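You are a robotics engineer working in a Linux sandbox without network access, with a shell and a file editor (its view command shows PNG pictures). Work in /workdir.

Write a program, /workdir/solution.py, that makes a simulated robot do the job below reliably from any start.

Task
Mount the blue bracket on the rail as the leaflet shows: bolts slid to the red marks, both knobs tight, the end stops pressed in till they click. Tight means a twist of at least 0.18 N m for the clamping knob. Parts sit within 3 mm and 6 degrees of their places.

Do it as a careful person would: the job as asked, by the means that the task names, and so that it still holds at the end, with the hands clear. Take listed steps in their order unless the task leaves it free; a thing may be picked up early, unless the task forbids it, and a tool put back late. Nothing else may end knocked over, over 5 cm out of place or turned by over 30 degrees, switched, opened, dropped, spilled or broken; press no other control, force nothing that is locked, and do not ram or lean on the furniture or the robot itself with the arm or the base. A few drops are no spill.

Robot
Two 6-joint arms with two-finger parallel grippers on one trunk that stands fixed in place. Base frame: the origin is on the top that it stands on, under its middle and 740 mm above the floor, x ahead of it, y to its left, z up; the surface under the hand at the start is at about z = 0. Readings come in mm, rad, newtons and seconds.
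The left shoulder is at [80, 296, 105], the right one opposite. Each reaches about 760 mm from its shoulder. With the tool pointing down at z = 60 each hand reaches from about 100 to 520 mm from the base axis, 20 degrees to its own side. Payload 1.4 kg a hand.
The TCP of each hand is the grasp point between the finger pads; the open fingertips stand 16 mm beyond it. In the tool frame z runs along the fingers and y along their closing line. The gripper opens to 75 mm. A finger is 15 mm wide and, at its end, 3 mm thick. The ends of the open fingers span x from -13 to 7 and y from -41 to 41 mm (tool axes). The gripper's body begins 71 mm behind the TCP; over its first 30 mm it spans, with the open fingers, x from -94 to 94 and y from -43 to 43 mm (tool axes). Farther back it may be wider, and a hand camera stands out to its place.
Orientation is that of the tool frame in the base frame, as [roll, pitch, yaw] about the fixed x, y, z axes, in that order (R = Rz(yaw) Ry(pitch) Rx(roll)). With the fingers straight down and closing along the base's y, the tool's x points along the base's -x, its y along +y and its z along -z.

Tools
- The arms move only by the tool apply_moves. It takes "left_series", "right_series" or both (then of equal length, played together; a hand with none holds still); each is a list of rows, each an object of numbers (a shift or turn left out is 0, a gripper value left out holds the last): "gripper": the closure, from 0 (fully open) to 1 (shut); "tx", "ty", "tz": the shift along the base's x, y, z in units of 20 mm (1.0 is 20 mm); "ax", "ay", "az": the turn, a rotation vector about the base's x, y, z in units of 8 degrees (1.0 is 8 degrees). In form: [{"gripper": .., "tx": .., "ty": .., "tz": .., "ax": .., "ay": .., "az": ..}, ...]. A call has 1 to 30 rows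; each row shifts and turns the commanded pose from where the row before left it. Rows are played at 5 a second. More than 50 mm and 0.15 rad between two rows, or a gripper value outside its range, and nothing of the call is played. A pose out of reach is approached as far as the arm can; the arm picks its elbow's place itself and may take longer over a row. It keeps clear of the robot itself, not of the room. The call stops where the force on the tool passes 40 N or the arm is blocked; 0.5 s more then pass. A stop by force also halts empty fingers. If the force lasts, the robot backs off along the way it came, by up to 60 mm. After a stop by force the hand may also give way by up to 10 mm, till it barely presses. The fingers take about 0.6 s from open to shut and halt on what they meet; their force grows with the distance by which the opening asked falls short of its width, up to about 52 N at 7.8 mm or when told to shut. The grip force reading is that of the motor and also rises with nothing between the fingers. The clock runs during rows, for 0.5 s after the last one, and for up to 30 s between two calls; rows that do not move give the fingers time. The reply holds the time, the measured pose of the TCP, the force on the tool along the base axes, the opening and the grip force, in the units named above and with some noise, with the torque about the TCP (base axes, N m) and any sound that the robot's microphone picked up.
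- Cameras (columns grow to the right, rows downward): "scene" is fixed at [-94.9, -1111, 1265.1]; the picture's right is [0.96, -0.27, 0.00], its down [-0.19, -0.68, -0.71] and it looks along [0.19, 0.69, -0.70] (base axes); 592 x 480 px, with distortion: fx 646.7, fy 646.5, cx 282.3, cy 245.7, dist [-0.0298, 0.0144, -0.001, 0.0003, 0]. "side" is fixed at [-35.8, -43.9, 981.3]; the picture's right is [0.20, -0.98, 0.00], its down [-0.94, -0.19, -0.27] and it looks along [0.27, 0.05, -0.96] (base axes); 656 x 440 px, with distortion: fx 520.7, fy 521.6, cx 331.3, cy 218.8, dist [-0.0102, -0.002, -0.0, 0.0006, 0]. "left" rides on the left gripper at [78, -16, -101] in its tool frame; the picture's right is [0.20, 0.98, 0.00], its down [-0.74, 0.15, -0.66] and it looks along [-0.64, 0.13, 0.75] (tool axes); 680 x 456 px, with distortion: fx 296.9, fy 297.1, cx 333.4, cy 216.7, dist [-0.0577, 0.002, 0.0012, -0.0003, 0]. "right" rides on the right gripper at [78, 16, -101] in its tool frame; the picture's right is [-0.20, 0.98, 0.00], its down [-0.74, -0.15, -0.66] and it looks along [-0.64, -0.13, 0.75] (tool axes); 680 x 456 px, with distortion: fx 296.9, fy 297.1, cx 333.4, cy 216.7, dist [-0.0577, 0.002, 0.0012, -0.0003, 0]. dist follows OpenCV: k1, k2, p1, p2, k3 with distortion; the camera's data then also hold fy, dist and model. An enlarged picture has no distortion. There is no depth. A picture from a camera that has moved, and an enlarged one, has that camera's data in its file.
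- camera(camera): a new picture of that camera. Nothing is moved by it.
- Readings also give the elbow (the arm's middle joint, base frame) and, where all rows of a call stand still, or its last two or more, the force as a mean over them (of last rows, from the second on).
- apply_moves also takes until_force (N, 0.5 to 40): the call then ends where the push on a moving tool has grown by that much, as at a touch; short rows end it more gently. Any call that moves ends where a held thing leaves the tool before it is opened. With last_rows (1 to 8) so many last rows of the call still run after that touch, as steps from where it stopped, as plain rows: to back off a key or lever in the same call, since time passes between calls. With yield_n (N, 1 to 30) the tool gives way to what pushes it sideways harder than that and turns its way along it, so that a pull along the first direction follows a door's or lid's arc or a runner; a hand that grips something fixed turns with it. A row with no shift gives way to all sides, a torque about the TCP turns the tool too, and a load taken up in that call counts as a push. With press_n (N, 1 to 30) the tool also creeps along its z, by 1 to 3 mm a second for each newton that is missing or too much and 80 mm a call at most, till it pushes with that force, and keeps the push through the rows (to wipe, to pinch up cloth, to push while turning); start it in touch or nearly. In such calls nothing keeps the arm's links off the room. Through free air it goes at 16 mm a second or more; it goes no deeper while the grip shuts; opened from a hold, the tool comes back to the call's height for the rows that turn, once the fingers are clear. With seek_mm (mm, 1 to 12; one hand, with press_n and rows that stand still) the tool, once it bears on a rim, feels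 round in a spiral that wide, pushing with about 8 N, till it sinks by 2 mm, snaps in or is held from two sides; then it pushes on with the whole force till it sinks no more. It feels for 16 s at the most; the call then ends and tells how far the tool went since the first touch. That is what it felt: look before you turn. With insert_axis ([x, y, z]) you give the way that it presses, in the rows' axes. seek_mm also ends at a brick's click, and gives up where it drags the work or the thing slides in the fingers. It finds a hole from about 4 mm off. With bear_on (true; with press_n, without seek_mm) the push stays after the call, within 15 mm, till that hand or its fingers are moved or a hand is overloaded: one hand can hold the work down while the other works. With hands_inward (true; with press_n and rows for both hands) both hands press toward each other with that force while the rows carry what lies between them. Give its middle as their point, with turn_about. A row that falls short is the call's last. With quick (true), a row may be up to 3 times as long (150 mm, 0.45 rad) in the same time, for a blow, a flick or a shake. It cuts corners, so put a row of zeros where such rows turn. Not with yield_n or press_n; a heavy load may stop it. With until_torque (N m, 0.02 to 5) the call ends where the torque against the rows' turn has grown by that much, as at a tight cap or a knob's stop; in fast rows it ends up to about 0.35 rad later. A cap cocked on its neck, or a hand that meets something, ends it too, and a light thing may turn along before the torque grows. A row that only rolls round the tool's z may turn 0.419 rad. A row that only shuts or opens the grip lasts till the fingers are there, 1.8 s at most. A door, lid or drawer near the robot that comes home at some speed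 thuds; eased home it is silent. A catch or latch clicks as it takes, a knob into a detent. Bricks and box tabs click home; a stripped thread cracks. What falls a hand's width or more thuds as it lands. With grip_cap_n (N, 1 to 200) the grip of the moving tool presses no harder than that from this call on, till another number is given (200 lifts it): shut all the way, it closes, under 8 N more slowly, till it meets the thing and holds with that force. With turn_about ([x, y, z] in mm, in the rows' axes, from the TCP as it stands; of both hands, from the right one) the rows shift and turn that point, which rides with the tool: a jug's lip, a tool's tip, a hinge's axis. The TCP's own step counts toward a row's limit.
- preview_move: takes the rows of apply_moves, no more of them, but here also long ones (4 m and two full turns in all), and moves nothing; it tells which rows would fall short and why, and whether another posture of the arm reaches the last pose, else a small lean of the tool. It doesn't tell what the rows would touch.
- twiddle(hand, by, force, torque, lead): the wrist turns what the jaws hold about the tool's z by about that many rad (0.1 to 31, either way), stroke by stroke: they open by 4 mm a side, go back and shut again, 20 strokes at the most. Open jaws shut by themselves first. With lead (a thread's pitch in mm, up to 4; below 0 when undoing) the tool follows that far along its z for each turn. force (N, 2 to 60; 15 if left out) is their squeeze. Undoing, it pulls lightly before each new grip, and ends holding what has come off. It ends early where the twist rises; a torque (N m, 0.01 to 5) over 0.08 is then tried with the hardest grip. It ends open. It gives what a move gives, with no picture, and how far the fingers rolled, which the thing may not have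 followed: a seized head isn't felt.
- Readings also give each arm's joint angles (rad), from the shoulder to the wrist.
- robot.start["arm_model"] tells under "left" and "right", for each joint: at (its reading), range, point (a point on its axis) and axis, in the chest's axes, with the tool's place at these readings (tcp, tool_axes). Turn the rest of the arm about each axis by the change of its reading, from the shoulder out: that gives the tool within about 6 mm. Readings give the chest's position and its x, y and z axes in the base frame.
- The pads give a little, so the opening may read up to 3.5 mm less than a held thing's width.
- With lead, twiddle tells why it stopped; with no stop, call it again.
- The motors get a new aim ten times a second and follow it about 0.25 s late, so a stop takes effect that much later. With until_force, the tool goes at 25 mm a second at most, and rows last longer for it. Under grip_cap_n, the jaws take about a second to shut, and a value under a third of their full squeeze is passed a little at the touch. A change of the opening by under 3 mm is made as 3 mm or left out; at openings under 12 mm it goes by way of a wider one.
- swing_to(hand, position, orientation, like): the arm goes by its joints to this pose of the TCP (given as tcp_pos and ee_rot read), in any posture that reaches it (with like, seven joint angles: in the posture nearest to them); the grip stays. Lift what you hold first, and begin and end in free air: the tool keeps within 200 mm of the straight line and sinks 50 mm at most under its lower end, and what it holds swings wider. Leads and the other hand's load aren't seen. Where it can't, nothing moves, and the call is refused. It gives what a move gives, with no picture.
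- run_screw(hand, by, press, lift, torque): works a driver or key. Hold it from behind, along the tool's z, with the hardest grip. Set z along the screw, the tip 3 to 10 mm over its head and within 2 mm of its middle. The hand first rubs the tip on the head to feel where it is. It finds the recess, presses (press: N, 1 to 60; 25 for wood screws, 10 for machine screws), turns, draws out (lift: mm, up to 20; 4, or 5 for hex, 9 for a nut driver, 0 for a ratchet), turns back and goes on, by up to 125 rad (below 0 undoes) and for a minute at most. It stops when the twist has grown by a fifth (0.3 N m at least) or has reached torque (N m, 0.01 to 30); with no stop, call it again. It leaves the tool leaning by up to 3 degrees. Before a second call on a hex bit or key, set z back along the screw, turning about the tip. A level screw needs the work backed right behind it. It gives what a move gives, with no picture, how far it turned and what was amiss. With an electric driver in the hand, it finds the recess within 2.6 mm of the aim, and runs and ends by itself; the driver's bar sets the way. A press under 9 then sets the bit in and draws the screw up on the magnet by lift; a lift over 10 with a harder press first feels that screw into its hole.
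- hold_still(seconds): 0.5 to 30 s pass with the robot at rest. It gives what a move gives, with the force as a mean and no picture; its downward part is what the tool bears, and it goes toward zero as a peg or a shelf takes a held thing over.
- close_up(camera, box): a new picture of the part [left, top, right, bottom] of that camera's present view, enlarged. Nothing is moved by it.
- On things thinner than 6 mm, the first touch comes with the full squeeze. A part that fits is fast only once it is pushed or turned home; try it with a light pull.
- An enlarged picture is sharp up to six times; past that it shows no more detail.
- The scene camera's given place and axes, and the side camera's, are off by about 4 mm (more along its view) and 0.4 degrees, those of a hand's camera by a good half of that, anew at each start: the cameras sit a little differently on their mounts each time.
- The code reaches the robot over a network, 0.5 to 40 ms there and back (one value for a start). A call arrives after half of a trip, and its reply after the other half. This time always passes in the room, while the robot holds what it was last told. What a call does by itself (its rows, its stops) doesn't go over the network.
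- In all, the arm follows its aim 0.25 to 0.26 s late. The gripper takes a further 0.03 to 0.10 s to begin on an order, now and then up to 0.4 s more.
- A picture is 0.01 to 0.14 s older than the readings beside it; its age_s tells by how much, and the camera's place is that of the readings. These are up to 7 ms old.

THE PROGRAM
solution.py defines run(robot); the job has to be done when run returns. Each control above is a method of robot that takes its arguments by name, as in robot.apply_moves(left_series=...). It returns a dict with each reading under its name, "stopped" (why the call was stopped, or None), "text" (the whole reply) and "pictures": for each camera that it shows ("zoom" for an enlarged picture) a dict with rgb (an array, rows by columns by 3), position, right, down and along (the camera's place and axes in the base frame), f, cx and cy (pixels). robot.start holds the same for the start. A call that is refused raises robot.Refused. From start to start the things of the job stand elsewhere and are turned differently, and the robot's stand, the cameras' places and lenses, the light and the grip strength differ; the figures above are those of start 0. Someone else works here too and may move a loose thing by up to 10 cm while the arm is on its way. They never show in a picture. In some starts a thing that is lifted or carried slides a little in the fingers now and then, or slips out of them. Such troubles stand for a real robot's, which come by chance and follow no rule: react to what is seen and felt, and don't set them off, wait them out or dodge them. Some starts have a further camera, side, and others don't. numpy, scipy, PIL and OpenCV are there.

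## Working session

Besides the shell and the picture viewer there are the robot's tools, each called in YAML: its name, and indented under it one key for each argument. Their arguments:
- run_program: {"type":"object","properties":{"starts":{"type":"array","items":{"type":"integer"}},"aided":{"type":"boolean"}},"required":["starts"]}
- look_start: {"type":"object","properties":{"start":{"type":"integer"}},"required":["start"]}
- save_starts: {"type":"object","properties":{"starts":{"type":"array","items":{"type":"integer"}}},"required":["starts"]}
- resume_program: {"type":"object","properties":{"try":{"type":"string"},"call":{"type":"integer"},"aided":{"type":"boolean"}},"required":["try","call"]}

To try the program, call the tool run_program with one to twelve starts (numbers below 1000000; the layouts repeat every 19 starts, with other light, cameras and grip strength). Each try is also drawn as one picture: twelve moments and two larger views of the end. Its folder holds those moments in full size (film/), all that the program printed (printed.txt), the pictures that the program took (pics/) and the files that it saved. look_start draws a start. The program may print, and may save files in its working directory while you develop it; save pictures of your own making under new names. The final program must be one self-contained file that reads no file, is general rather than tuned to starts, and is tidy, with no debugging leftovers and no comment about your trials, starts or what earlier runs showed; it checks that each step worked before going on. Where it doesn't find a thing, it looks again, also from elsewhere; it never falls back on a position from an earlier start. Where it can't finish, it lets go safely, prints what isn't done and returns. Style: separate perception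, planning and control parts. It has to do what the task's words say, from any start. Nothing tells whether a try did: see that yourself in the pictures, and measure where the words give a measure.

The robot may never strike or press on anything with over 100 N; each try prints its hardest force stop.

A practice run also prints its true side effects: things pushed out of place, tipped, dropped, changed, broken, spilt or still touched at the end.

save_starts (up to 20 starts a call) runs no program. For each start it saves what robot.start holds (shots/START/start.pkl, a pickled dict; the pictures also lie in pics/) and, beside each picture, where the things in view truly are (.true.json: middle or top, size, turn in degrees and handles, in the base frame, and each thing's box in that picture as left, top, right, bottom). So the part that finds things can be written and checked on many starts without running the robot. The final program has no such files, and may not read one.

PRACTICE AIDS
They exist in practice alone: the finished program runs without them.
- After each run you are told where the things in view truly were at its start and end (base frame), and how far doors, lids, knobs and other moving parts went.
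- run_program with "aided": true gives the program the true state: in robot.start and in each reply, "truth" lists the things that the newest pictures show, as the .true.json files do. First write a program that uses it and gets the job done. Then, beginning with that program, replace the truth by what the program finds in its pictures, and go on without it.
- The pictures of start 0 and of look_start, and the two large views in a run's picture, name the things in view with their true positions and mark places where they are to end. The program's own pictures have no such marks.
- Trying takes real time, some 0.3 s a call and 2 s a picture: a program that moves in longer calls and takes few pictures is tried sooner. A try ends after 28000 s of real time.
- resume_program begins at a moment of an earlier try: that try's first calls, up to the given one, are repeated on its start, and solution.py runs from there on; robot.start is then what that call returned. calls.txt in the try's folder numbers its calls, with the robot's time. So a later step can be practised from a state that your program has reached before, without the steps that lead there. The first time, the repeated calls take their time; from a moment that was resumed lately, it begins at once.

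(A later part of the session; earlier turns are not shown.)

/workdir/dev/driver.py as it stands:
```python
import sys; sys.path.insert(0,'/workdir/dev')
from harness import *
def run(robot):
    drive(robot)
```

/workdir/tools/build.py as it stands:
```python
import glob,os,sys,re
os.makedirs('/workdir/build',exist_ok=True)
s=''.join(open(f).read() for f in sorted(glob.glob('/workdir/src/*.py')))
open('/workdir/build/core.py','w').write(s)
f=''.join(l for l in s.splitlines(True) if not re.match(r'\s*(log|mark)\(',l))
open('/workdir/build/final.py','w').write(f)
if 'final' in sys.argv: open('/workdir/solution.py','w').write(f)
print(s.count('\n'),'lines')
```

```bash
cd /workdir && cp tmp/solution031.py solution.py; for s in 58 65 66 67 68 70; do echo "== $s"; grep -E "TEST|TROUBLE|\] plan|!|Error" runs/033_start$s/dev.log | cut -c1-210; done
```

```text
== 58
[112 221s/316] TEST before end stop [(array([ 339.4, -328.9,   15.2]), [0.81, 0.49, 0.33]), (array([ 238.1, -318.3,   22.7]), [0.0, 0.0, 1.0])]
[112 221s/318] plan end stop right -8.9 end 0 lean 0 [ 312.6 -328.9   73.1] 0 None
[116 232s/329] plan end stop right -10.3 end 0 lean 0 [ 312.3 -329.1   72.8] 0 None
[121 247s/344] TEST after end stop [(array([ 354. , -331.4,    6.5]), [1.0, -0.0, 0.0]), (array([ 238.1, -318.3,   22.7]), [0.0, 0.0, 1.0])]
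[121 247s/344] TEST before bolt [(array([287.9, 153. ,   5.9]), [-1.0, -0.0, -0.06]), (array([306.9, 409.7,   1.9]), [-1.0, -0.0, -0.06])]
[121 247s/345] plan bolt left -13.3 end 0 lean 0 [307.1 172.1  60. ] 0 None
[125 259s/358] plan bolt left -15.1 end 0 lean 0 [309.8 171.3  56.5] 0 None
[131 276s/374] TEST after bolt [(array([272.9, 145.4,   3.5]), [-1.0, -0.0, -0.06]), (array([306.9, 409.7,   1.9]), [-1.0, -0.0, -0.06])]
[131 276s/374] TEST before bolt [(array([272.9, 145.4,   3.5]), [-1.0, -0.0, -0.06]), (array([306.9, 409.7,   1.9]), [-1.0, -0.0, -0.06])]
[131 276s/375] plan bolt left -16.1 end 0 lean 0 [306.9 386.2  56.1] 0 None
[134 282s/382] plan bolt left -16.2 end 0 lean 0 [308.6 384.1  57.1] 0 None
[139 296s/396] TEST after bolt [(array([272.9, 145.4,   3.5]), [-1.0, -0.0, -0.06]), (array([308.6, 446.5,   3. ]), [-1.0, 0.0, -0.07])]
[139 296s/396] plan bracket right 4.5 end 0 lean 10 [ 349.5 -183.    87.6] 17.0 None
[143 306s/407] plan bracket right 3.2 end 0 lean 3 [ 347.7 -183.4   87.6] 17.0 None
[162 346s/460] TEST set down [(array([ 301.1, -470.7,   24.4]), [-0.0, 0.0, 1.0])]
[162 346s/460] TEST tipping 0.7628092324095676 right
[183 395s/507] TEST tipped [(array([ 270. , -524.1,   28.7]), [-0.0, -1.0, 0.01])]
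[183 395s/509] plan bracket right -36.5 end 0 lean 0 [ 275.1 -515.    94.6] 0 None
[186 406s/522] plan bracket right -38.0 end 0 lean 0 [ 275.9 -513.5   94.5] 0 None
[191 421s/537] TEST righted? [(array([ 296.5, -477.5,   24.3]), [-0.0, 0.0, 1.0])]
== 65
[109 220s/312] TEST before knob [(array([156.2, -62. ,  14.7]), [0.0, -0.0, -1.0]), (array([ 224.9, -155.6,   25.1]), [-0.0, 0.0, 1.0])]
[109 220s/317] plan knob right -17.5 end 0 lean 0 [162.9 -45.8  74.9] 0 None
[114 239s/337] plan knob right -19.0 end 0 lean 0 [161.5 -45.3  73.7] 0 None
[120 258s/356] TEST after knob [(array([140.9, -95.3,  13.9]), [-0.01, -0.0, -1.0]), (array([ 224.9, -155.6,   25.1]), [-0.0, 0.0, 1.0])]
[120 258s/356] TEST before end stop [(array([ 353.9, -235.3,    1.9]), [-1.0, 0.0, 0.0]), (array([ 236.8, -232.6,   23.1]), [0.0, -0.0, 1.0])]
[120 258s/358] plan end stop right -15.7 end 0 lean 0 [ 334.5 -235.3   54.8] 0 None
[123 266s/366] plan end stop right -3.8 end 0 lean 0 [ 335.  -257.1   59. ] 0 None
[126 275s/377] plan end stop right -8.1 end 0 lean 0 [ 335.9 -259.5   59.3] 0 None
[131 289s/390] TEST after end stop [(array([ 351.1, -197.3,    4.7]), [-1.0, 0.0, -0.01]), (array([ 236.8, -232.6,   23.1]), [0.0, -0.0, 1.0])]
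[131 289s/390] plan bracket right 2.1 end 0 lean 7 [ 321.7 -125.8   90.8] 17.0 None
[135 298s/400] plan bracket right 0.6 end 0 lean 7 [ 319.9 -125.6   90.8] 17.0 None
[154 340s/453] TEST set down [(array([ 303.2, -412. ,   24.1]), [-0.0, 0.01, 1.0])]
[154 340s/453] TEST tipping 0.719705572054944 right
[174 384s/494] TEST tipped [(array([ 274.4, -461.7,   28.6]), [-0.0, -1.0, 0.01])]
[174 384s/496] plan bracket right -36.5 end 0 lean 25 [ 276.2 -458.5   92.9] 0 None
[177 393s/508] plan bracket right -38.0 end 0 lean 25 [ 275.9 -455.2   92.8] 0 None
[182 409s/523] TEST righted? [(array([ 301.4, -412.1,   24.4]), [-0.0, 0.0, 1.0])]
== 66
[111 220s/318] TEST before bolt [(array([298. , 247.2,  21.9]), [0.0, -0.0, 1.0]), (array([276.7, 388.6,  27. ]), [0.0, -0.0, 1.0])]
[111 220s/318] plan bolt left -9.3 end 0 lean 0 [284.9 247.2  77.9] 0 None
[115 232s/333] plan bolt left -8.9 end 0 lean 0 [275.2 244.7  72.2] 0 None
[118 238s/343] plan bolt left -11.3 end 0 lean 0 [275.3 244.   71.8] 0 None
[123 254s/358] TEST after bolt [(array([336.9, 243.4,   5.3]), [-0.0, 0.96, -0.29]), (array([276.7, 388.6,  27. ]), [0.0, -0.0, 1.0])]
[123 254s/358] plan bracket right 2.4 end 0 lean 8 [ 321.8 -205.6   91.6] 17.0 None
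[128 270s/373] plan bracket right 0.9 end 0 lean 8 [ 319.9 -205.7   91.3] 17.0 None
[147 311s/424] TEST set down [(array([ 279.4, -481.6,   25.4]), [0.01, 0.0, 1.0])]
[147 311s/424] TEST tipping 0.760199134998617 right
[168 362s/473] TEST tipped [(array([ 330.4, -511.5,   28.8]), [0.0, -1.0, 0.0])]
[168 362s/475] plan bracket right -36.5 end 0 lean 0 [ 321.5 -506.3   94.7] 0 None
[172 374s/487] TROUBLE the bracket isn't where it was
[188 406s/519] TEST righted? [(array([ 374.7, -468.3,   26.7]), [0.0, -1.0, -0.0])]
[188 406s/522] plan bracket right -36.4 end 0 lean 0 [ 366.  -463.    92.7] 0 None
[192 419s/535] plan bracket right -37.9 end 0 lean 0 [ 366.8 -462.1   94.6] 0 None
[197 435s/550] TEST righted? [(array([ 330.2, -440.8,   24.5]), [0.01, 0.0, 1.0])]
== 67
[114 221s/328] TEST before end stop [(array([ 287.3, -307.3,   18.1]), [-0.21, 0.63, 0.75]), (array([ 187. , -315.8,   24.4]), [0.0, 0.0, 1.0])]
[114 221s/329] plan end stop right -5.7 end 0 lean 25 [ 271.2 -300.6   74.9] 0 None
[118 234s/342] plan end stop right -9.9 end 0 lean 0 [ 264.6 -307.9   74.2] 0 None
[122 245s/355] plan end stop right -13.3 end 0 lean 0 [ 264.1 -308.9   73.4] 0 None
[127 260s/369] TEST after end stop [(array([ 301.5, -309.8,    6.9]), [1.0, -0.0, 0.0]), (array([ 187. , -315.8,   24.4]), [0.0, 0.0, 1.0])]
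[127 260s/369] plan bracket right 1.6 end 0 lean 0 [ 265.7 -187.4   91.2] 17.0 None
[131 270s/379] plan bracket right 0.2 end 0 lean 0 [ 266.3 -187.1   90.3] 17.0 None
[150 310s/433] TEST set down [(array([ 251.2, -532.3,   26.1]), [-0.01, -0.01, 1.0])]
[150 310s/433] TEST tipping 0.7383345781470845 right
[171 360s/480] TEST tipped [(array([ 219.1, -480.2,   28.2]), [-0.0, -1.0, -0.0])]
[171 360s/482] plan bracket right -36.8 end 0 lean 25 [ 220.8 -483.1   92.7] 0 None
[174 368s/492] plan bracket right -38.3 end 0 lean 25 [ 222.5 -484.1   93.3] 0 None
[179 383s/509] TEST righted? [(array([ 247.9, -526.7,   26.5]), [-0.01, -0.01, 1.0])]
== 68
[117 222s/325] plan bracket right 4.2 end 0 lean 15 [ 303.2 -118.3   87.4] 17.0 None
[121 234s/335] plan bracket right 2.7 end 0 lean 15 [ 303.5 -115.2   91. ] 17.0 None
[139 271s/382] TEST set down [(array([ 324.4, -440.6,   27.3]), [0.01, -0.0, 1.0])]
[139 271s/382] TEST tipping 1.039085168015525 right
[160 317s/427] TEST tipped [(array([ 359.1, -380.7,   28.4]), [0.01, 0.0, 1.0])]
== 70
[115 220s/317] TEST before bolt [(array([226.1, 112.1,   0.9]), [-1.0, -0.0, -0.07]), (array([328.2, 256.3,  22.8]), [-0.0, 0.0, 1.0])]
[115 220s/317] plan bolt left -1.2 end 0 lean 0 [246.  112.1  55. ] 0 None
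[118 228s/326] plan bolt left -3.3 end 0 lean 0 [244.6 113.8  52.7] 0 None
[124 244s/342] TEST after bolt [(array([200.5, 114.4,   5.2]), [-1.0, -0.0, -0.07]), (array([328.2, 256.3,  22.8]), [-0.0, 0.0, 1.0])]
[124 244s/342] TEST before knob [(array([ 184. , -193.3,   18.3]), [0.0, 1.0, 0.0]), (array([ 225.8, -290.5,   23.8]), [-0.0, -0.0, 1.0])]
[124 244s/345] plan knob right -13.1 end 0 lean 0 [ 204.7 -184.7   74.4] 0 None
[129 261s/363] plan knob right -15.0 end 0 lean 0 [ 205.8 -185.6   73.2] 0 None
[135 279s/380] TEST after knob [(array([ 152.7, -208.4,   17.7]), [0.0, 1.0, 0.01]), (array([ 225.8, -290.5,   23.8]), [-0.0, -0.0, 1.0])]
[135 279s/380] plan bracket right 2.6 end 0 lean 7 [ 311.5 -279.9   92.1] 17.0 None
[139 289s/390] plan bracket right 1.1 end 0 lean 7 [ 310.1 -280.1   91.1] 17.0 None
[160 336s/453] TEST set down [(array([182.3, -88.3,  22.6]), [0.0, -0.01, 1.0])]
[160 336s/453] TEST tipping 0.75355904484876 right
[181 382s/497] TEST tipped [(array([210. , -42.9,  24. ]), [0.0, -1.0, -0.0])]
[181 382s/500] plan bracket left -36.8 end 0 lean 25 [208.2 -45.8  88.6] 0 None
[185 397s/518] plan bracket left -38.3 end 0 lean 25 [208.3 -45.7  90.1] 0 None
[190 414s/532] TEST righted? [(array([183. , -89.1,  23.2]), [0.0, -0.01, 1.0])]
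```

```bash
cd /workdir
python tools/build.py && python dev/lint.py | grep -v "unused local"; cp dev/driver.py solution.py
```

```text
2491 lines
long lines []
```

run_program:
  starts: [72,73,74,77,78,83,84,86,89,91,93,96]

```text
start 72: the program ran to its end; ended at 2196 s after 1277 calls; force stops 0; side effects: none; picture: runs/034_start72/film.png
truly, at the start (base frame, mm): slotted rail middle [196.0, 116.0, 27.0], turned -4.0 degrees; angle bracket middle [247.0, -224.0, 35.0], turned -111.0 degrees; short slot bolt middle [263.0, 324.0, 28.0], turned -163.0 degrees; gold washer middle [180.0, 295.0, 23.0], turned -90.0 degrees; short slot bolt middle [171.0, 423.0, 9.0], turned 12.0 degrees; gold washer middle [180.0, 225.0, 23.0], turned -90.0 degrees; clamping knob middle [88.0, -148.0, 12.0], turned 131.0 degrees; end stop middle [187.0, -315.0, 24.0], turned -90.0 degrees; clamping knob middle [175.0, -239.0, 24.0], turned -90.0 degrees; end stop middle [247.0, -315.0, 24.0], turned -90.0 degrees; short bolt board middle [210.0, 285.0, 12.0], turned -90.0 degrees; rail leaflet middle [513.0, 101.0, 133.0], turned -97.0 degrees; bracket board middle [215.0, -240.0, 10.0], turned -90.0 degrees
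truly, at the end (base frame, mm): slotted rail middle [196.0, 116.0, 27.0], turned -4.0 degrees; angle bracket middle [195.0, 122.0, 77.0], turned -4.0 degrees; short slot bolt middle [157.0, 119.0, 59.0], turned 172.0 degrees; gold washer middle [158.0, 118.0, 61.0], turned -111.0 degrees; short slot bolt middle [234.0, 113.0, 59.0], turned -8.0 degrees; gold washer middle [234.0, 114.0, 61.0], turned 179.0 degrees; clamping knob middle [157.0, 119.0, 75.0], turned -147.0 degrees; end stop middle [118.0, 121.0, 58.0], turned 175.0 degrees; clamping knob middle [234.0, 113.0, 75.0], turned 46.0 degrees; end stop middle [274.0, 111.0, 58.0], turned -3.0 degrees; blue cloth middle [85.0, -682.0, 20.0], its own corners [[91.0, -562.0, 1.0], [129.0, -674.0, 3.0], [8.0, -740.0, 1.0], [29.0, -615.0, 1.0]], 29% lying open; short bolt board middle [210.0, 285.0, 12.0], turned -90.0 degrees; bracket board middle [215.0, -240.0, 10.0], turned -90.0 degrees
undone []

start 73: the program ran to its end; ended at 1842 s after 1205 calls; force stops 0; side effects: none; picture: runs/034_start73/film.png
truly, at the start (base frame, mm): slotted rail middle [237.0, 2.0, 27.0], turned -33.0 degrees; angle bracket middle [350.0, -234.0, 32.0], turned 128.0 degrees; short slot bolt middle [268.0, 344.0, 28.0], turned 110.0 degrees; gold washer middle [207.0, 274.0, 23.0], turned -76.0 degrees; short slot bolt middle [302.0, 187.0, 28.0], turned 99.0 degrees; gold washer middle [224.0, 206.0, 23.0], turned -76.0 degrees; clamping knob middle [225.0, -221.0, 24.0], turned -90.0 degrees; end stop middle [237.0, -365.0, 24.0], turned -90.0 degrees; clamping knob middle [225.0, -289.0, 24.0], turned -90.0 degrees; end stop middle [297.0, -365.0, 24.0], turned -90.0 degrees; bracket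 board middle [265.0, -290.0, 10.0], turned -90.0 degrees; short bolt board middle [238.0, 271.0, 12.0], turned -76.0 degrees; rail leaflet middle [542.0, 43.0, 133.0], turned -92.0 degrees
truly, at the end (base frame, mm): slotted rail middle [237.0, 2.0, 27.0], turned -33.0 degrees; angle bracket middle [241.0, 6.0, 77.0], turned -33.0 degrees; gold washer middle [270.0, -19.0, 61.0], turned 100.0 degrees; short slot bolt middle [269.0, -19.0, 59.0], turned 143.0 degrees; gold washer middle [205.0, 23.0, 61.0], turned 132.0 degrees; clamping knob middle [269.0, -19.0, 75.0], turned 19.0 degrees; end stop middle [302.0, -41.0, 58.0], turned 147.0 degrees; clamping knob middle [205.0, 23.0, 75.0], turned -2.0 degrees; end stop middle [172.0, 45.0, 58.0], turned -34.0 degrees; blue cloth middle [135.0, -732.0, 20.0], its own corners [[141.0, -612.0, 1.0], [179.0, -724.0, 3.0], [58.0, -790.0, 1.0], [79.0, -665.0, 1.0]], 29% lying open; bracket board middle [265.0, -290.0, 10.0], turned -90.0 degrees; short bolt board middle [238.0, 271.0, 12.0], turned -76.0 degrees
undone []

start 74: the program ran to its end; ended at 1773 s after 1157 calls; force stops 0; side effects: none; picture: runs/034_start74/film.png
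truly, at the start (base frame, mm): slotted rail middle [225.0, 5.0, 27.0], turned -50.0 degrees; angle bracket middle [308.0, -195.0, 35.0], turned 85.0 degrees; short slot bolt middle [302.0, 347.0, 28.0], turned 74.0 degrees; gold washer middle [212.0, 285.0, 23.0], turned -107.0 degrees; short slot bolt middle [218.0, 328.0, 28.0], turned 104.0 degrees; gold washer middle [191.0, 218.0, 23.0], turned -107.0 degrees; clamping knob middle [186.0, -178.0, 15.0], turned 90.0 degrees; end stop middle [237.0, -315.0, 24.0], turned -90.0 degrees; clamping knob middle [225.0, -239.0, 24.0], turned -90.0 degrees; end stop middle [297.0, -315.0, 24.0], turned -90.0 degrees; bracket board middle [265.0, -240.0, 10.0], turned -90.0 degrees; short bolt board middle [237.0, 267.0, 12.0], turned -107.0 degrees; rail leaflet middle [555.0, 80.0, 133.0], turned -99.0 degrees
truly, at the end (base frame, mm): slotted rail middle [225.0, 5.0, 27.0], turned -50.0 degrees; angle bracket middle [229.0, 9.0, 77.0], turned -50.0 degrees; short slot bolt middle [202.0, 33.0, 59.0], turned -53.0 degrees; gold washer middle [250.0, -24.0, 61.0], turned 61.0 degrees; short slot bolt middle [250.0, -24.0, 59.0], turned 126.0 degrees; gold washer middle [202.0, 33.0, 61.0], turned 82.0 degrees; clamping knob middle [202.0, 33.0, 75.0], turned -15.0 degrees; end stop middle [275.0, -54.0, 58.0], turned -50.0 degrees; clamping knob middle [250.0, -24.0, 75.0], turned 85.0 degrees; end stop middle [175.0, 65.0, 58.0], turned 132.0 degrees; blue cloth middle [135.0, -682.0, 20.0], its own corners [[141.0, -562.0, 1.0], [179.0, -674.0, 3.0], [58.0, -740.0, 1.0], [79.0, -615.0, 1.0]], 29% lying open; short bolt board middle [237.0, 267.0, 12.0], turned -107.0 degrees; bracket board middle [265.0, -240.0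, 10.0], turned -90.0 degrees
undone []

start 77: the program ran to its end; ended at 2135 s after 1267 calls; force stops 0; side effects: none; picture: runs/034_start77/film.png
truly, at the start (base frame, mm): slotted rail middle [213.0, -6.0, 27.0], turned -28.0 degrees; angle bracket middle [343.0, -158.0, 33.0], turned -172.0 degrees; short slot bolt middle [305.0, 405.0, 6.0], turned -90.0 degrees; gold washer middle [220.0, 299.0, 23.0], turned -98.0 degrees; short slot bolt middle [288.0, 154.0, 6.0], turned -84.0 degrees; gold washer middle [210.0, 230.0, 23.0], turned -98.0 degrees; clamping knob middle [217.0, -176.0, 24.0], turned -108.0 degrees; end stop middle [237.0, -315.0, 24.0], turned -90.0 degrees; clamping knob middle [225.0, -239.0, 24.0], turned -90.0 degrees; end stop middle [338.0, -326.0, 15.0], turned 0.0 degrees; bracket board middle [265.0, -240.0, 10.0], turned -90.0 degrees; short bolt board middle [248.0, 285.0, 12.0], turned -98.0 degrees; rail leaflet middle [556.0, 114.0, 133.0], turned -80.0 degrees
truly, at the end (base frame, mm): slotted rail middle [213.0, -6.0, 27.0], turned -28.0 degrees; angle bracket middle [216.0, -1.0, 77.0], turned -28.0 degrees; gold washer middle [248.0, -24.0, 61.0], turned 51.0 degrees; short slot bolt middle [248.0, -25.0, 59.0], turned 150.0 degrees; gold washer middle [179.0, 12.0, 61.0], turned 93.0 degrees; clamping knob middle [248.0, -25.0, 75.0], turned -45.0 degrees; end stop middle [144.0, 31.0, 58.0], turned -28.0 degrees; clamping knob middle [179.0, 12.0, 75.0], turned -6.0 degrees; end stop middle [282.0, -43.0, 58.0], turned 151.0 degrees; blue cloth middle [135.0, -682.0, 20.0], its own corners [[141.0, -562.0, 1.0], [179.0, -674.0, 3.0], [58.0, -740.0, 1.0], [79.0, -615.0, 1.0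]], 29% lying open; short bolt board middle [248.0, 285.0, 12.0], turned -98.0 degrees; bracket board middle [265.0, -240.0, 10.0], turned -90.0 degrees
undone []

start 78: the program ran to its end; ended at 1975 s after 1223 calls; force stops 0; side effects: none; picture: runs/034_start78/film.png
truly, at the start (base frame, mm): slotted rail middle [234.0, -8.0, 27.0], turned 5.0 degrees; angle bracket middle [297.0, -205.0, 35.0], turned -90.0 degrees; short slot bolt middle [284.0, 217.0, 28.0], turned 81.0 degrees; gold washer middle [227.0, 318.0, 23.0], turned -106.0 degrees; short slot bolt middle [355.0, 305.0, 6.0], turned 163.0 degrees; gold washer middle [208.0, 250.0, 23.0], turned -106.0 degrees; clamping knob middle [142.0, -172.0, 14.0], turned -173.0 degrees; end stop middle [237.0, -315.0, 24.0], turned -90.0 degrees; clamping knob middle [207.0, -214.0, 24.0], turned -65.0 degrees; end stop middle [297.0, -315.0, 24.0], turned -90.0 degrees; short bolt board middle [253.0, 300.0, 12.0], turned -106.0 degrees; bracket board middle [265.0, -240.0, 10.0], turned -90.0 degrees; rail leaflet middle [514.0, 116.0, 133.0], turned -96.0 degrees
truly, at the end (base frame, mm): slotted rail middle [234.0, -8.0, 27.0], turned 5.0 degrees; angle bracket middle [234.0, -2.0, 77.0], turned 5.0 degrees; short slot bolt middle [271.0, -5.0, 59.0], turned 1.0 degrees; gold washer middle [271.0, -5.0, 61.0], turned 118.0 degrees; short slot bolt middle [197.0, -11.0, 59.0], turned 1.0 degrees; gold washer middle [197.0, -11.0, 61.0], turned 73.0 degrees; clamping knob middle [197.0, -11.0, 75.0], turned 37.0 degrees; end stop middle [156.0, -15.0, 58.0], turned 6.0 degrees; clamping knob middle [271.0, -5.0, 75.0], turned 85.0 degrees; end stop middle [312.0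, -1.0, 58.0], turned 5.0 degrees; blue cloth middle [135.0, -682.0, 20.0], its own corners [[141.0, -562.0, 1.0], [179.0, -674.0, 3.0], [58.0, -740.0, 1.0], [79.0, -615.0, 1.0]], 29% lying open; short bolt board middle [253.0, 300.0, 12.0], turned -106.0 degrees; bracket board middle [265.0, -240.0, 10.0], turned -90.0 degrees
undone []

start 83: the program ran to its end; ended at 2045 s after 1306 calls; force stops 0; side effects: none; picture: runs/034_start83/film.png
truly, at the start (base frame, mm): slotted rail middle [192.0, -2.0, 27.0], turned -40.0 degrees; angle bracket middle [297.0, -205.0, 35.0], turned -90.0 degrees; short slot bolt middle [339.0, 339.0, 9.0], turned -73.0 degrees; gold washer middle [209.0, 323.0, 23.0], turned -67.0 degrees; short slot bolt middle [266.0, 323.0, 28.0], turned -173.0 degrees; gold washer middle [236.0, 258.0, 23.0], turned -67.0 degrees; clamping knob middle [225.0, -171.0, 24.0], turned -90.0 degrees; end stop middle [237.0, -315.0, 24.0], turned -90.0 degrees; clamping knob middle [238.0, -260.0, 24.0], turned -114.0 degrees; end stop middle [297.0, -315.0, 24.0], turned -90.0 degrees; bracket board middle [265.0, -240.0, 10.0], turned -90.0 degrees; short bolt board middle [241.0, 325.0, 12.0], turned -67.0 degrees; rail leaflet middle [542.0, 110.0, 133.0], turned -103.0 degrees
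truly, at the end (base frame, mm): slotted rail middle [192.0, -2.0, 27.0], turned -40.0 degrees; angle bracket middle [195.0, 2.0, 77.0], turned -40.0 degrees; short slot bolt middle [221.0, -27.0, 59.0], turned -44.0 degrees; gold washer middle [164.0, 22.0, 61.0], turned 138.0 degrees; short slot bolt middle [164.0, 22.0, 59.0], turned -44.0 degrees; gold washer middle [221.0, -27.0, 61.0], turned 120.0 degrees; clamping knob middle [221.0, -27.0, 75.0], turned -28.0 degrees; end stop middle [251.0, -52.0, 58.0], turned -40.0 degrees; clamping knob middle [164.0, 22.0, 75.0], turned -49.0 degrees; end stop middle [133.0, 49.0, 58.0], turned 138.0 degrees; blue cloth middle [135.0, -682.0, 20.0], its own corners [[141.0, -562.0, 1.0], [179.0, -674.0, 3.0], [58.0, -740.0, 1.0], [79.0, -615.0, 1.0]], 29% lying open; short bolt board middle [240.0, 326.0, 12.0], turned -67.0 degrees; bracket board middle [265.0, -240.0, 10.0], turned -90.0 degrees
undone []

start 84: the program ran to its end; ended at 2014 s after 1228 calls; force stops 0; side effects: none; picture: runs/034_start84/film.png
truly, at the start (base frame, mm): slotted rail middle [242.0, 42.0, 27.0], turned 176.0 degrees; angle bracket middle [296.0, -122.0, 35.0], turned -91.0 degrees; short slot bolt middle [312.0, 478.0, 28.0], turned -96.0 degrees; gold washer middle [263.0, 389.0, 23.0], turned -70.0 degrees; short slot bolt middle [310.0, 433.0, 28.0], turned 7.0 degrees; gold washer middle [287.0, 323.0, 23.0], turned -70.0 degrees; clamping knob middle [154.0, -60.0, 12.0], turned 53.0 degrees; end stop middle [233.0, -231.0, 24.0], turned -91.0 degrees; clamping knob middle [223.0, -155.0, 24.0], turned -91.0 degrees; end stop middle [345.0, -232.0, 7.0], turned -6.0 degrees; short bolt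 board middle [295.0, 390.0, 12.0], turned -70.0 degrees; rail leaflet middle [531.0, 122.0, 133.0], turned -88.0 degrees; bracket board middle [263.0, -157.0, 10.0], turned -91.0 degrees; blue cloth middle [135.0, -582.0, 20.0], its own corners [[141.0, -462.0, 1.0], [179.0, -574.0, 3.0], [58.0, -640.0, 1.0], [79.0, -515.0, 1.0]], 29% lying open
truly, at the end (base frame, mm): slotted rail middle [242.0, 42.0, 27.0], turned 176.0 degrees; angle bracket middle [242.0, 36.0, 77.0], turned 176.0 degrees; short slot bolt middle [279.0, 40.0, 59.0], turned 172.0 degrees; gold washer middle [203.0, 44.0, 61.0], turned -76.0 degrees; short slot bolt middle [204.0, 45.0, 59.0], turned 172.0 degrees; gold washer middle [279.0, 40.0, 61.0], turned -25.0 degrees; clamping knob middle [279.0, 40.0, 75.0], turned 60.0 degrees; end stop middle [164.0, 47.0, 58.0], turned -3.0 degrees; clamping knob middle [204.0, 45.0, 75.0], turned 9.0 degrees; end stop middle [320.0, 37.0, 58.0], turned -5.0 degrees; blue cloth middle [135.0, -582.0, 20.0], its own corners [[141.0, -462.0, 1.0], [179.0, -574.0, 2.0], [58.0, -640.0, 1.0], [79.0, -515.0, 1.0]], 29% lying open; short bolt board middle [295.0, 390.0, 12.0], turned -70.0 degrees
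undone []

start 86: the program ran to its end; ended at 2136 s after 1239 calls; force stops 0; side effects: none; picture: runs/034_start86/film.png
truly, at the start (base frame, mm): slotted rail middle [200.0, -19.0, 27.0], turned 170.0 degrees; angle bracket middle [288.0, -193.0, 35.0], turned 73.0 degrees; short slot bolt middle [271.0, 310.0, 28.0], turned 152.0 degrees; gold washer middle [182.0, 327.0, 23.0], turned -83.0 degrees; short slot bolt middle [236.0, 395.0, 28.0], turned -170.0 degrees; gold washer middle [190.0, 258.0, 23.0], turned -83.0 degrees; clamping knob middle [175.0, -171.0, 24.0], turned -90.0 degrees; end stop middle [187.0, -315.0, 24.0], turned -90.0 degrees; clamping knob middle [185.0, -226.0, 24.0], turned 149.0 degrees; end stop middle [288.0, -307.0, 15.0], turned 0.0 degrees; short bolt board middle [213.0, 321.0, 12.0], turned -83.0 degrees; bracket board middle [215.0, -240.0, 10.0], turned -90.0 degrees; rail leaflet middle [527.0, -2.0, 133.0], turned -86.0 degrees
truly, at the end (base frame, mm): slotted rail middle [200.0, -19.0, 27.0], turned 170.0 degrees; angle bracket middle [200.0, -25.0, 77.0], turned 170.0 degrees; short slot bolt middle [238.0, -26.0, 59.0], turned -14.0 degrees; gold washer middle [238.0, -26.0, 61.0], turned -118.0 degrees; short slot bolt middle [162.0, -12.0, 59.0], turned 166.0 degrees; gold washer middle [162.0, -12.0, 61.0], turned -107.0 degrees; clamping knob middle [162.0, -12.0, 75.0], turned -38.0 degrees; end stop middle [277.0, -33.0, 58.0], turned -8.0 degrees; clamping knob middle [238.0, -26.0, 75.0], turned -92.0 degrees; end stop middle [123.0, -5.0, 58.0], turned -10.0 degrees; blue cloth middle [85.0, -682.0, 20.0], its own corners [[91.0, -562.0, 1.0], [129.0, -674.0, 3.0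], [8.0, -740.0, 1.0], [29.0, -615.0, 1.0]], 29% lying open; short bolt board middle [213.0, 321.0, 12.0], turned -83.0 degrees; bracket board middle [215.0, -240.0, 10.0], turned -90.0 degrees
undone []

start 89: the program ran to its end; ended at 2081 s after 1288 calls; force stops 0; side effects: none; picture: runs/034_start89/film.png
truly, at the start (base frame, mm): slotted rail middle [236.0, 40.0, 27.0], turned -4.0 degrees; angle bracket middle [325.0, -260.0, 35.0], turned 139.0 degrees; short slot bolt middle [326.0, 254.0, 28.0], turned 96.0 degrees; gold washer middle [238.0, 246.0, 23.0], turned -87.0 degrees; short slot bolt middle [223.0, 111.0, 6.0], turned -90.0 degrees; gold washer middle [242.0, 176.0, 23.0], turned -87.0 degrees; clamping knob middle [184.0, -192.0, 15.0], turned -90.0 degrees; end stop middle [237.0, -365.0, 24.0], turned -90.0 degrees; clamping knob middle [225.0, -289.0, 24.0], turned -90.0 degrees; end stop middle [297.0, -365.0, 24.0], turned -90.0 degrees; bracket board middle [265.0, -290.0, 10.0], turned -90.0 degrees; short bolt board middle [269.0, 238.0, 12.0], turned -87.0 degrees; rail leaflet middle [532.0, -20.0, 133.0], turned -99.0 degrees
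truly, at the end (base frame, mm): slotted rail middle [236.0, 40.0, 27.0], turned -4.0 degrees; angle bracket middle [237.0, 45.0, 77.0], turned -4.0 degrees; short slot bolt middle [199.0, 43.0, 59.0], turned -8.0 degrees; gold washer middle [272.0, 37.0, 61.0], turned 123.0 degrees; short slot bolt middle [272.0, 38.0, 59.0], turned 172.0 degrees; gold washer middle [200.0, 42.0, 61.0], turned 99.0 degrees; clamping knob middle [199.0, 43.0, 75.0], turned 110.0 degrees; end stop middle [314.0, 35.0, 58.0], turned -4.0 degrees; clamping knob middle [272.0, 38.0, 75.0], turned 34.0 degrees; end stop middle [158.0, 45.0, 58.0], turned 176.0 degrees; blue cloth middle [135.0, -732.0, 20.0], its own corners [[141.0, -612.0, 1.0], [179.0, -724.0, 3.0], [58.0, -790.0, 1.0], [79.0, -665.0, 1.0]], 29% lying open; bracket board middle [265.0, -290.0, 10.0], turned -90.0 degrees; short bolt board middle [269.0, 238.0, 12.0], turned -87.0 degrees
undone []

start 91: the program ran to its end; ended at 1224 s after 486 calls; force stops 0; side effects: none; picture: runs/034_start91/film.png
truly, at the start (base frame, mm): slotted rail middle [196.0, 116.0, 27.0], turned -4.0 degrees; angle bracket middle [247.0, -224.0, 35.0], turned -111.0 degrees; short slot bolt middle [263.0, 324.0, 28.0], turned -163.0 degrees; gold washer middle [180.0, 295.0, 23.0], turned -90.0 degrees; short slot bolt middle [171.0, 423.0, 9.0], turned 12.0 degrees; gold washer middle [180.0, 225.0, 23.0], turned -90.0 degrees; clamping knob middle [88.0, -148.0, 12.0], turned 131.0 degrees; end stop middle [187.0, -315.0, 24.0], turned -90.0 degrees; clamping knob middle [175.0, -239.0, 24.0], turned -90.0 degrees; end stop middle [247.0, -315.0, 24.0], turned -90.0 degrees; short bolt board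 middle [210.0, 285.0, 12.0], turned -90.0 degrees; rail leaflet middle [513.0, 101.0, 133.0], turned -97.0 degrees; bracket board middle [215.0, -240.0, 10.0], turned -90.0 degrees
truly, at the end (base frame, mm): slotted rail middle [196.0, 116.0, 27.0], turned -4.0 degrees; angle bracket middle [247.0, -224.0, 35.0], turned -111.0 degrees; short slot bolt middle [157.0, 118.0, 58.0], turned 175.0 degrees; gold washer middle [180.0, 295.0, 23.0], turned -90.0 degrees; short slot bolt middle [306.0, 477.0, 9.0], turned 53.0 degrees; gold washer middle [180.0, 225.0, 23.0], turned -90.0 degrees; clamping knob middle [88.0, -148.0, 12.0], turned 131.0 degrees; end stop middle [187.0, -315.0, 24.0], turned -90.0 degrees; clamping knob middle [175.0, -239.0, 24.0], turned -90.0 degrees; end stop middle [247.0, -315.0, 24.0], turned -90.0 degrees; blue cloth middle [85.0, -682.0, 20.0], its own corners [[91.0, -562.0, 1.0], [129.0, -674.0, 3.0], [8.0, -740.0, 1.0], [29.0, -615.0, 1.0]], 29% lying open; short bolt board middle [210.0, 285.0, 12.0], turned -90.0 degrees; bracket board middle [215.0, -240.0, 10.0], turned -90.0 degrees
undone [('bolt', 1), ('bracket', 0), ('washer', -1), ('washer', 1), ('knob', -1), ('knob', 1), ('end stop', -1), ('end stop', 1)]

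start 93: the program ran to its end; ended at 1792 s after 1119 calls; force stops 0; side effects: none; picture: runs/034_start93/film.png
truly, at the start (base frame, mm): slotted rail middle [225.0, 5.0, 27.0], turned -50.0 degrees; angle bracket middle [308.0, -195.0, 35.0], turned 85.0 degrees; short slot bolt middle [302.0, 347.0, 28.0], turned 74.0 degrees; gold washer middle [212.0, 285.0, 23.0], turned -107.0 degrees; short slot bolt middle [218.0, 328.0, 28.0], turned 104.0 degrees; gold washer middle [191.0, 218.0, 23.0], turned -107.0 degrees; clamping knob middle [186.0, -178.0, 15.0], turned 90.0 degrees; end stop middle [237.0, -315.0, 24.0], turned -90.0 degrees; clamping knob middle [225.0, -239.0, 24.0], turned -90.0 degrees; end stop middle [297.0, -315.0, 24.0], turned -90.0 degrees; bracket board middle [265.0, -240.0, 10.0], turned -90.0 degrees; short bolt board middle [237.0, 267.0, 12.0], turned -107.0 degrees; rail leaflet middle [555.0, 80.0, 133.0], turned -99.0 degrees
truly, at the end (base frame, mm): slotted rail middle [225.0, 5.0, 27.0], turned -50.0 degrees; angle bracket middle [230.0, 9.0, 77.0], turned -50.0 degrees; short slot bolt middle [200.0, 34.0, 59.0], turned -53.0 degrees; gold washer middle [201.0, 34.0, 61.0], turned 45.0 degrees; short slot bolt middle [250.0, -24.0, 59.0], turned -55.0 degrees; gold washer middle [250.0, -24.0, 61.0], turned 81.0 degrees; clamping knob middle [200.0, 34.0, 75.0], turned -20.0 degrees; end stop middle [275.0, -54.0, 58.0], turned -50.0 degrees; clamping knob middle [250.0, -24.0, 75.0], turned 34.0 degrees; end stop middle [175.0, 65.0, 58.0], turned 131.0 degrees; blue cloth middle [135.0, -682.0, 20.0], its own corners [[141.0, -562.0, 1.0], [179.0, -674.0, 3.0], [58.0, -740.0, 1.0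], [79.0, -615.0, 1.0]], 29% lying open; short bolt board middle [237.0, 267.0, 12.0], turned -107.0 degrees; bracket board middle [265.0, -240.0, 10.0], turned -90.0 degrees
undone []

start 96: the program ran to its end; ended at 2043 s after 1143 calls; force stops 0; side effects: none; picture: runs/034_start96/film.png
truly, at the start (base frame, mm): slotted rail middle [213.0, -6.0, 27.0], turned -28.0 degrees; angle bracket middle [343.0, -158.0, 33.0], turned -172.0 degrees; short slot bolt middle [305.0, 405.0, 6.0], turned -90.0 degrees; gold washer middle [220.0, 299.0, 23.0], turned -98.0 degrees; short slot bolt middle [288.0, 154.0, 6.0], turned -84.0 degrees; gold washer middle [210.0, 230.0, 23.0], turned -98.0 degrees; clamping knob middle [217.0, -176.0, 24.0], turned -108.0 degrees; end stop middle [237.0, -315.0, 24.0], turned -90.0 degrees; clamping knob middle [225.0, -239.0, 24.0], turned -90.0 degrees; end stop middle [338.0, -326.0, 15.0], turned 0.0 degrees; bracket board middle [265.0, -240.0, 10.0], turned -90.0 degrees; short bolt board middle [248.0, 285.0, 12.0], turned -98.0 degrees; rail leaflet middle [556.0, 114.0, 133.0], turned -80.0 degrees
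truly, at the end (base frame, mm): slotted rail middle [213.0, -6.0, 27.0], turned -28.0 degrees; angle bracket middle [217.0, -1.0, 77.0], turned -28.0 degrees; gold washer middle [247.0, -24.0, 61.0], turned 58.0 degrees; short slot bolt middle [246.0, -24.0, 59.0], turned 148.0 degrees; gold washer middle [180.0, 11.0, 61.0], turned 84.0 degrees; clamping knob middle [246.0, -24.0, 75.0], turned -37.0 degrees; end stop middle [144.0, 31.0, 58.0], turned -26.0 degrees; clamping knob middle [180.0, 12.0, 75.0], turned 56.0 degrees; end stop middle [282.0, -43.0, 58.0], turned 152.0 degrees; blue cloth middle [135.0, -682.0, 20.0], its own corners [[141.0, -562.0, 1.0], [179.0, -674.0, 3.0], [58.0, -740.0, 1.0], [79.0, -615.0, 1.0]], 29% lying open; short bolt board middle [248.0, 285.0, 12.0], turned -98.0 degrees; bracket board middle [264.0, -240.0, 10.0], turned -90.0 degrees
undone []
```

```bash
cd /workdir && python tools/build.py final
for s in 72 73 74 77 78 83 84 86 89 91 93 96; do echo "== $s"; grep -E "TROUBLE|Error" runs/034_start$s/dev.log | cut -c1-160; done; grep -E "TROUBLE|\] plan|!|STEP|width|held|DONE" runs/034_start91/dev.log | cut -c1-190 | sed -n 5,140p
```

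```text
2491 lines
== 72
[180 381s/559] TROUBLE the bolt isn't where it was
[361 742s/966] TROUBLE the bracket isn't where it was
== 73
== 74
== 77
[200 409s/587] TROUBLE the bolt isn't where it was
== 78
[819 1382s/1927] TROUBLE the left arm stopped: out of reach
== 83
== 84
[762 1229s/1720] TROUBLE the knob isn't where it was
== 86
[1081 1806s/2562] TROUBLE the end stop doesn't sit on the rail
== 89
[294 599s/771] TROUBLE the right arm stopped: stopped in row 12 (right hand): the held thing left the tool; the commanded pose is now the measured one
== 91
[211 451s/651] TROUBLE the bolt isn't where it was
[233 510s/707] TROUBLE the bolt isn't where it was
[254 566s/762] TROUBLE the bolt isn't where it was
[275 622s/817] TROUBLE the bolt isn't where it was
[325 769s/980] TROUBLE the bolt isn't where it was
[352 847s/1064] TROUBLE the bolt isn't where it was
[374 904s/1126] TROUBLE the bolt isn't where it was
[395 962s/1177] TROUBLE the bolt isn't where it was
[445 1111s/1350] TROUBLE the bolt isn't where it was
[470 1186s/1432] TROUBLE the bolt isn't where it was
== 93
== 96
[125 235s/327] STEP [('bolt', -1)] 
[125 235s/328] plan bolt left 2.0 end -1 lean 0 [262.6 326.8  85. ] 22.0 None
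[128 242s/335] plan bolt left 0.5 end -1 lean 0 [263.3 325.4  86.6] 22.0 None
[135 257s/347] width 8.2 10.0
[138 262s/357] held 0.68 [-0.6  0.3 -0.2  0.6 -0.6 -0.1]
[141 271s/370] held 0.59 [-0.2  0.   0.3  2.1  2.8  5.3]
[146 279s/383] held 0.76 [ 0.4 -0.  -0.4 -1.8  0.1 -4.9]
[169 308s/430] held 0.44 [ 0.  -0.  -0.1  1.1  1.1  5.2]
[172 314s/435] STEP [('bolt', -1)] 
[174 314s/437] DONE bolt -1
[174 314s/437] STEP [('bolt', 1)] 
[174 314s/460] plan bolt left 22.6 end 0 lean 39 [168.1 441.9  53.2] 22.0 [300.  471.5  30.8]
[178 335s/490] plan bolt left 28.9 end 0 lean 2 [166.6 429.5  49.8] 22.0 [302.7 -34.2  16.6]
[181 352s/515] plan bolt left 22.1 end 0 lean 39 [166.  440.   55.2] 22.0 [300.  471.5  30.8]
[184 368s/558] plan bolt left 21.5 end 0 lean 32 [165.2 437.   56.5] 22.0 [287.6 487.2  16.5]
[195 404s/582] width 8.2 10.0
[199 412s/594] held 0.63 [ -1.1   0.3   1.    2.  -21.4  11. ]
[207 430s/614] STEP [('bolt', 1)] 
[207 430s/636] plan bolt left 20.0 end 0 lean 47 [284.8 488.2  51.4] 22.0 [294.5 483.2  33.3]
[211 451s/651] TROUBLE the bolt isn't where it was
[211 451s/651] STEP [('bolt', 1)] troubled
[229 488s/681] STEP [('bolt', 1)] 
[229 488s/693] plan bolt left 23.0 end 0 lean 47 [284.9 492.3  47.5] 22.0 [294.5 483.2  33.3]
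[233 510s/707] TROUBLE the bolt isn't where it was
[233 510s/707] STEP [('bolt', 1)] troubled
[251 545s/737] STEP [('bolt', 1)] 
[251 545s/748] plan bolt left 26.0 end 0 lean 47 [284.3 489.8  54. ] 22.0 [294.5 483.2  33.3]
[254 566s/762] TROUBLE the bolt isn't where it was
[254 566s/762] STEP [('bolt', 1)] troubled
[272 602s/791] STEP [('bolt', 1)] 
[272 602s/803] plan bolt left 29.0 end 0 lean 47 [284.1 489.6  53.9] 22.0 [294.5 483.2  33.3]
[275 622s/817] TROUBLE the bolt isn't where it was
[275 622s/817] STEP [('bolt', 1)] troubled
[292 658s/844] STEP [('bolt', 1)] 
[292 658s/860] plan bolt left 29.3 end 0 lean 9 [292.5 484.7  56.5] 22.0 [201.5 -24.9  16.7]
[295 676s/884] plan bolt left 21.3 end 0 lean 39 [287.3 486.7  54.8] 22.0 [362.6 464.3  30.8]
[298 691s/907] plan bolt left 26.9 end 0 lean 32 [288.4 484.4  49.9] 22.0 [287.6 487.2  16.5]
[309 726s/930] width 8.2 10.0
[313 734s/940] held 0.65 [ -0.4  -0.1   1.1  -3.9 -24.6  -3.3]
[321 749s/956] STEP [('bolt', 1)] 
[321 749s/967] plan bolt left 20.1 end 0 lean 47 [287.1 488.6  50.9] 22.0 [294.5 483.2  33.3]
[325 769s/980] TROUBLE the bolt isn't where it was
[325 769s/980] STEP [('bolt', 1)] troubled
[345 808s/1014] STEP [('bolt', 1)] 
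[345 808s/1026] plan bolt left 21.6 end 0 lean 39 [290.  487.1  54.7] 22.0 [362.6 464.3  30.8]
[348 826s/1049] plan bolt left 23.1 end 0 lean 47 [285.9 486.3  48.6] 22.0 [294.5 483.2  33.3]
[352 847s/1064] TROUBLE the bolt isn't where it was
[352 847s/1064] STEP [('bolt', 1)] troubled
[371 882s/1098] STEP [('bolt', 1)] 
[371 882s/1112] plan bolt left 26.1 end 0 lean 47 [286.8 489.2  53.5] 22.0 [294.5 483.2  33.3]
[374 904s/1126] TROUBLE the bolt isn't where it was
[374 904s/1126] STEP [('bolt', 1)] troubled
[392 940s/1152] STEP [('bolt', 1)] 
[392 940s/1164] plan bolt left 29.1 end 0 lean 47 [286.7 489.2  53.6] 22.0 [294.5 483.2  33.3]
[395 962s/1177] TROUBLE the bolt isn't where it was
[395 962s/1177] STEP [('bolt', 1)] troubled
[412 998s/1203] STEP [('bolt', 1)] 
[412 998s/1215] plan bolt left 29.2 end 0 lean 2 [296.2 482.7  56.2] 22.0 [202.7 -24.2  16.6]
[415 1015s/1238] plan bolt left 21.7 end 0 lean 39 [290.  485.   55.2] 22.0 [362.6 464.3  30.8]
[418 1031s/1263] plan bolt left 26.9 end 0 lean 32 [290.7 483.1  50. ] 22.0 [287.6 487.2  16.5]
[429 1066s/1289] width 8.2 10.0
[433 1074s/1301] held 0.67 [ -0.4  -0.1   1.3  -3.4 -30.6  -3. ]
[441 1090s/1321] STEP [('bolt', 1)] 
[441 1090s/1334] plan bolt left 20.2 end 0 lean 47 [289.5 490.3  50.6] 22.0 [304.5 483.2  33.3]
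[445 1111s/1350] TROUBLE the bolt isn't where it was
[445 1111s/1350] STEP [('bolt', 1)] troubled
[463 1150s/1382] STEP [('bolt', 1)] 
[463 1150s/1394] plan bolt left 22.1 end 0 lean 39 [293.1 492.3  48.4] 22.0 [251.5 530.   30.8]
[466 1166s/1417] plan bolt left 23.1 end 0 lean 47 [288.6 488.2  48.5] 22.0 [294.5 483.2  33.3]
[470 1186s/1432] TROUBLE the bolt isn't where it was
```

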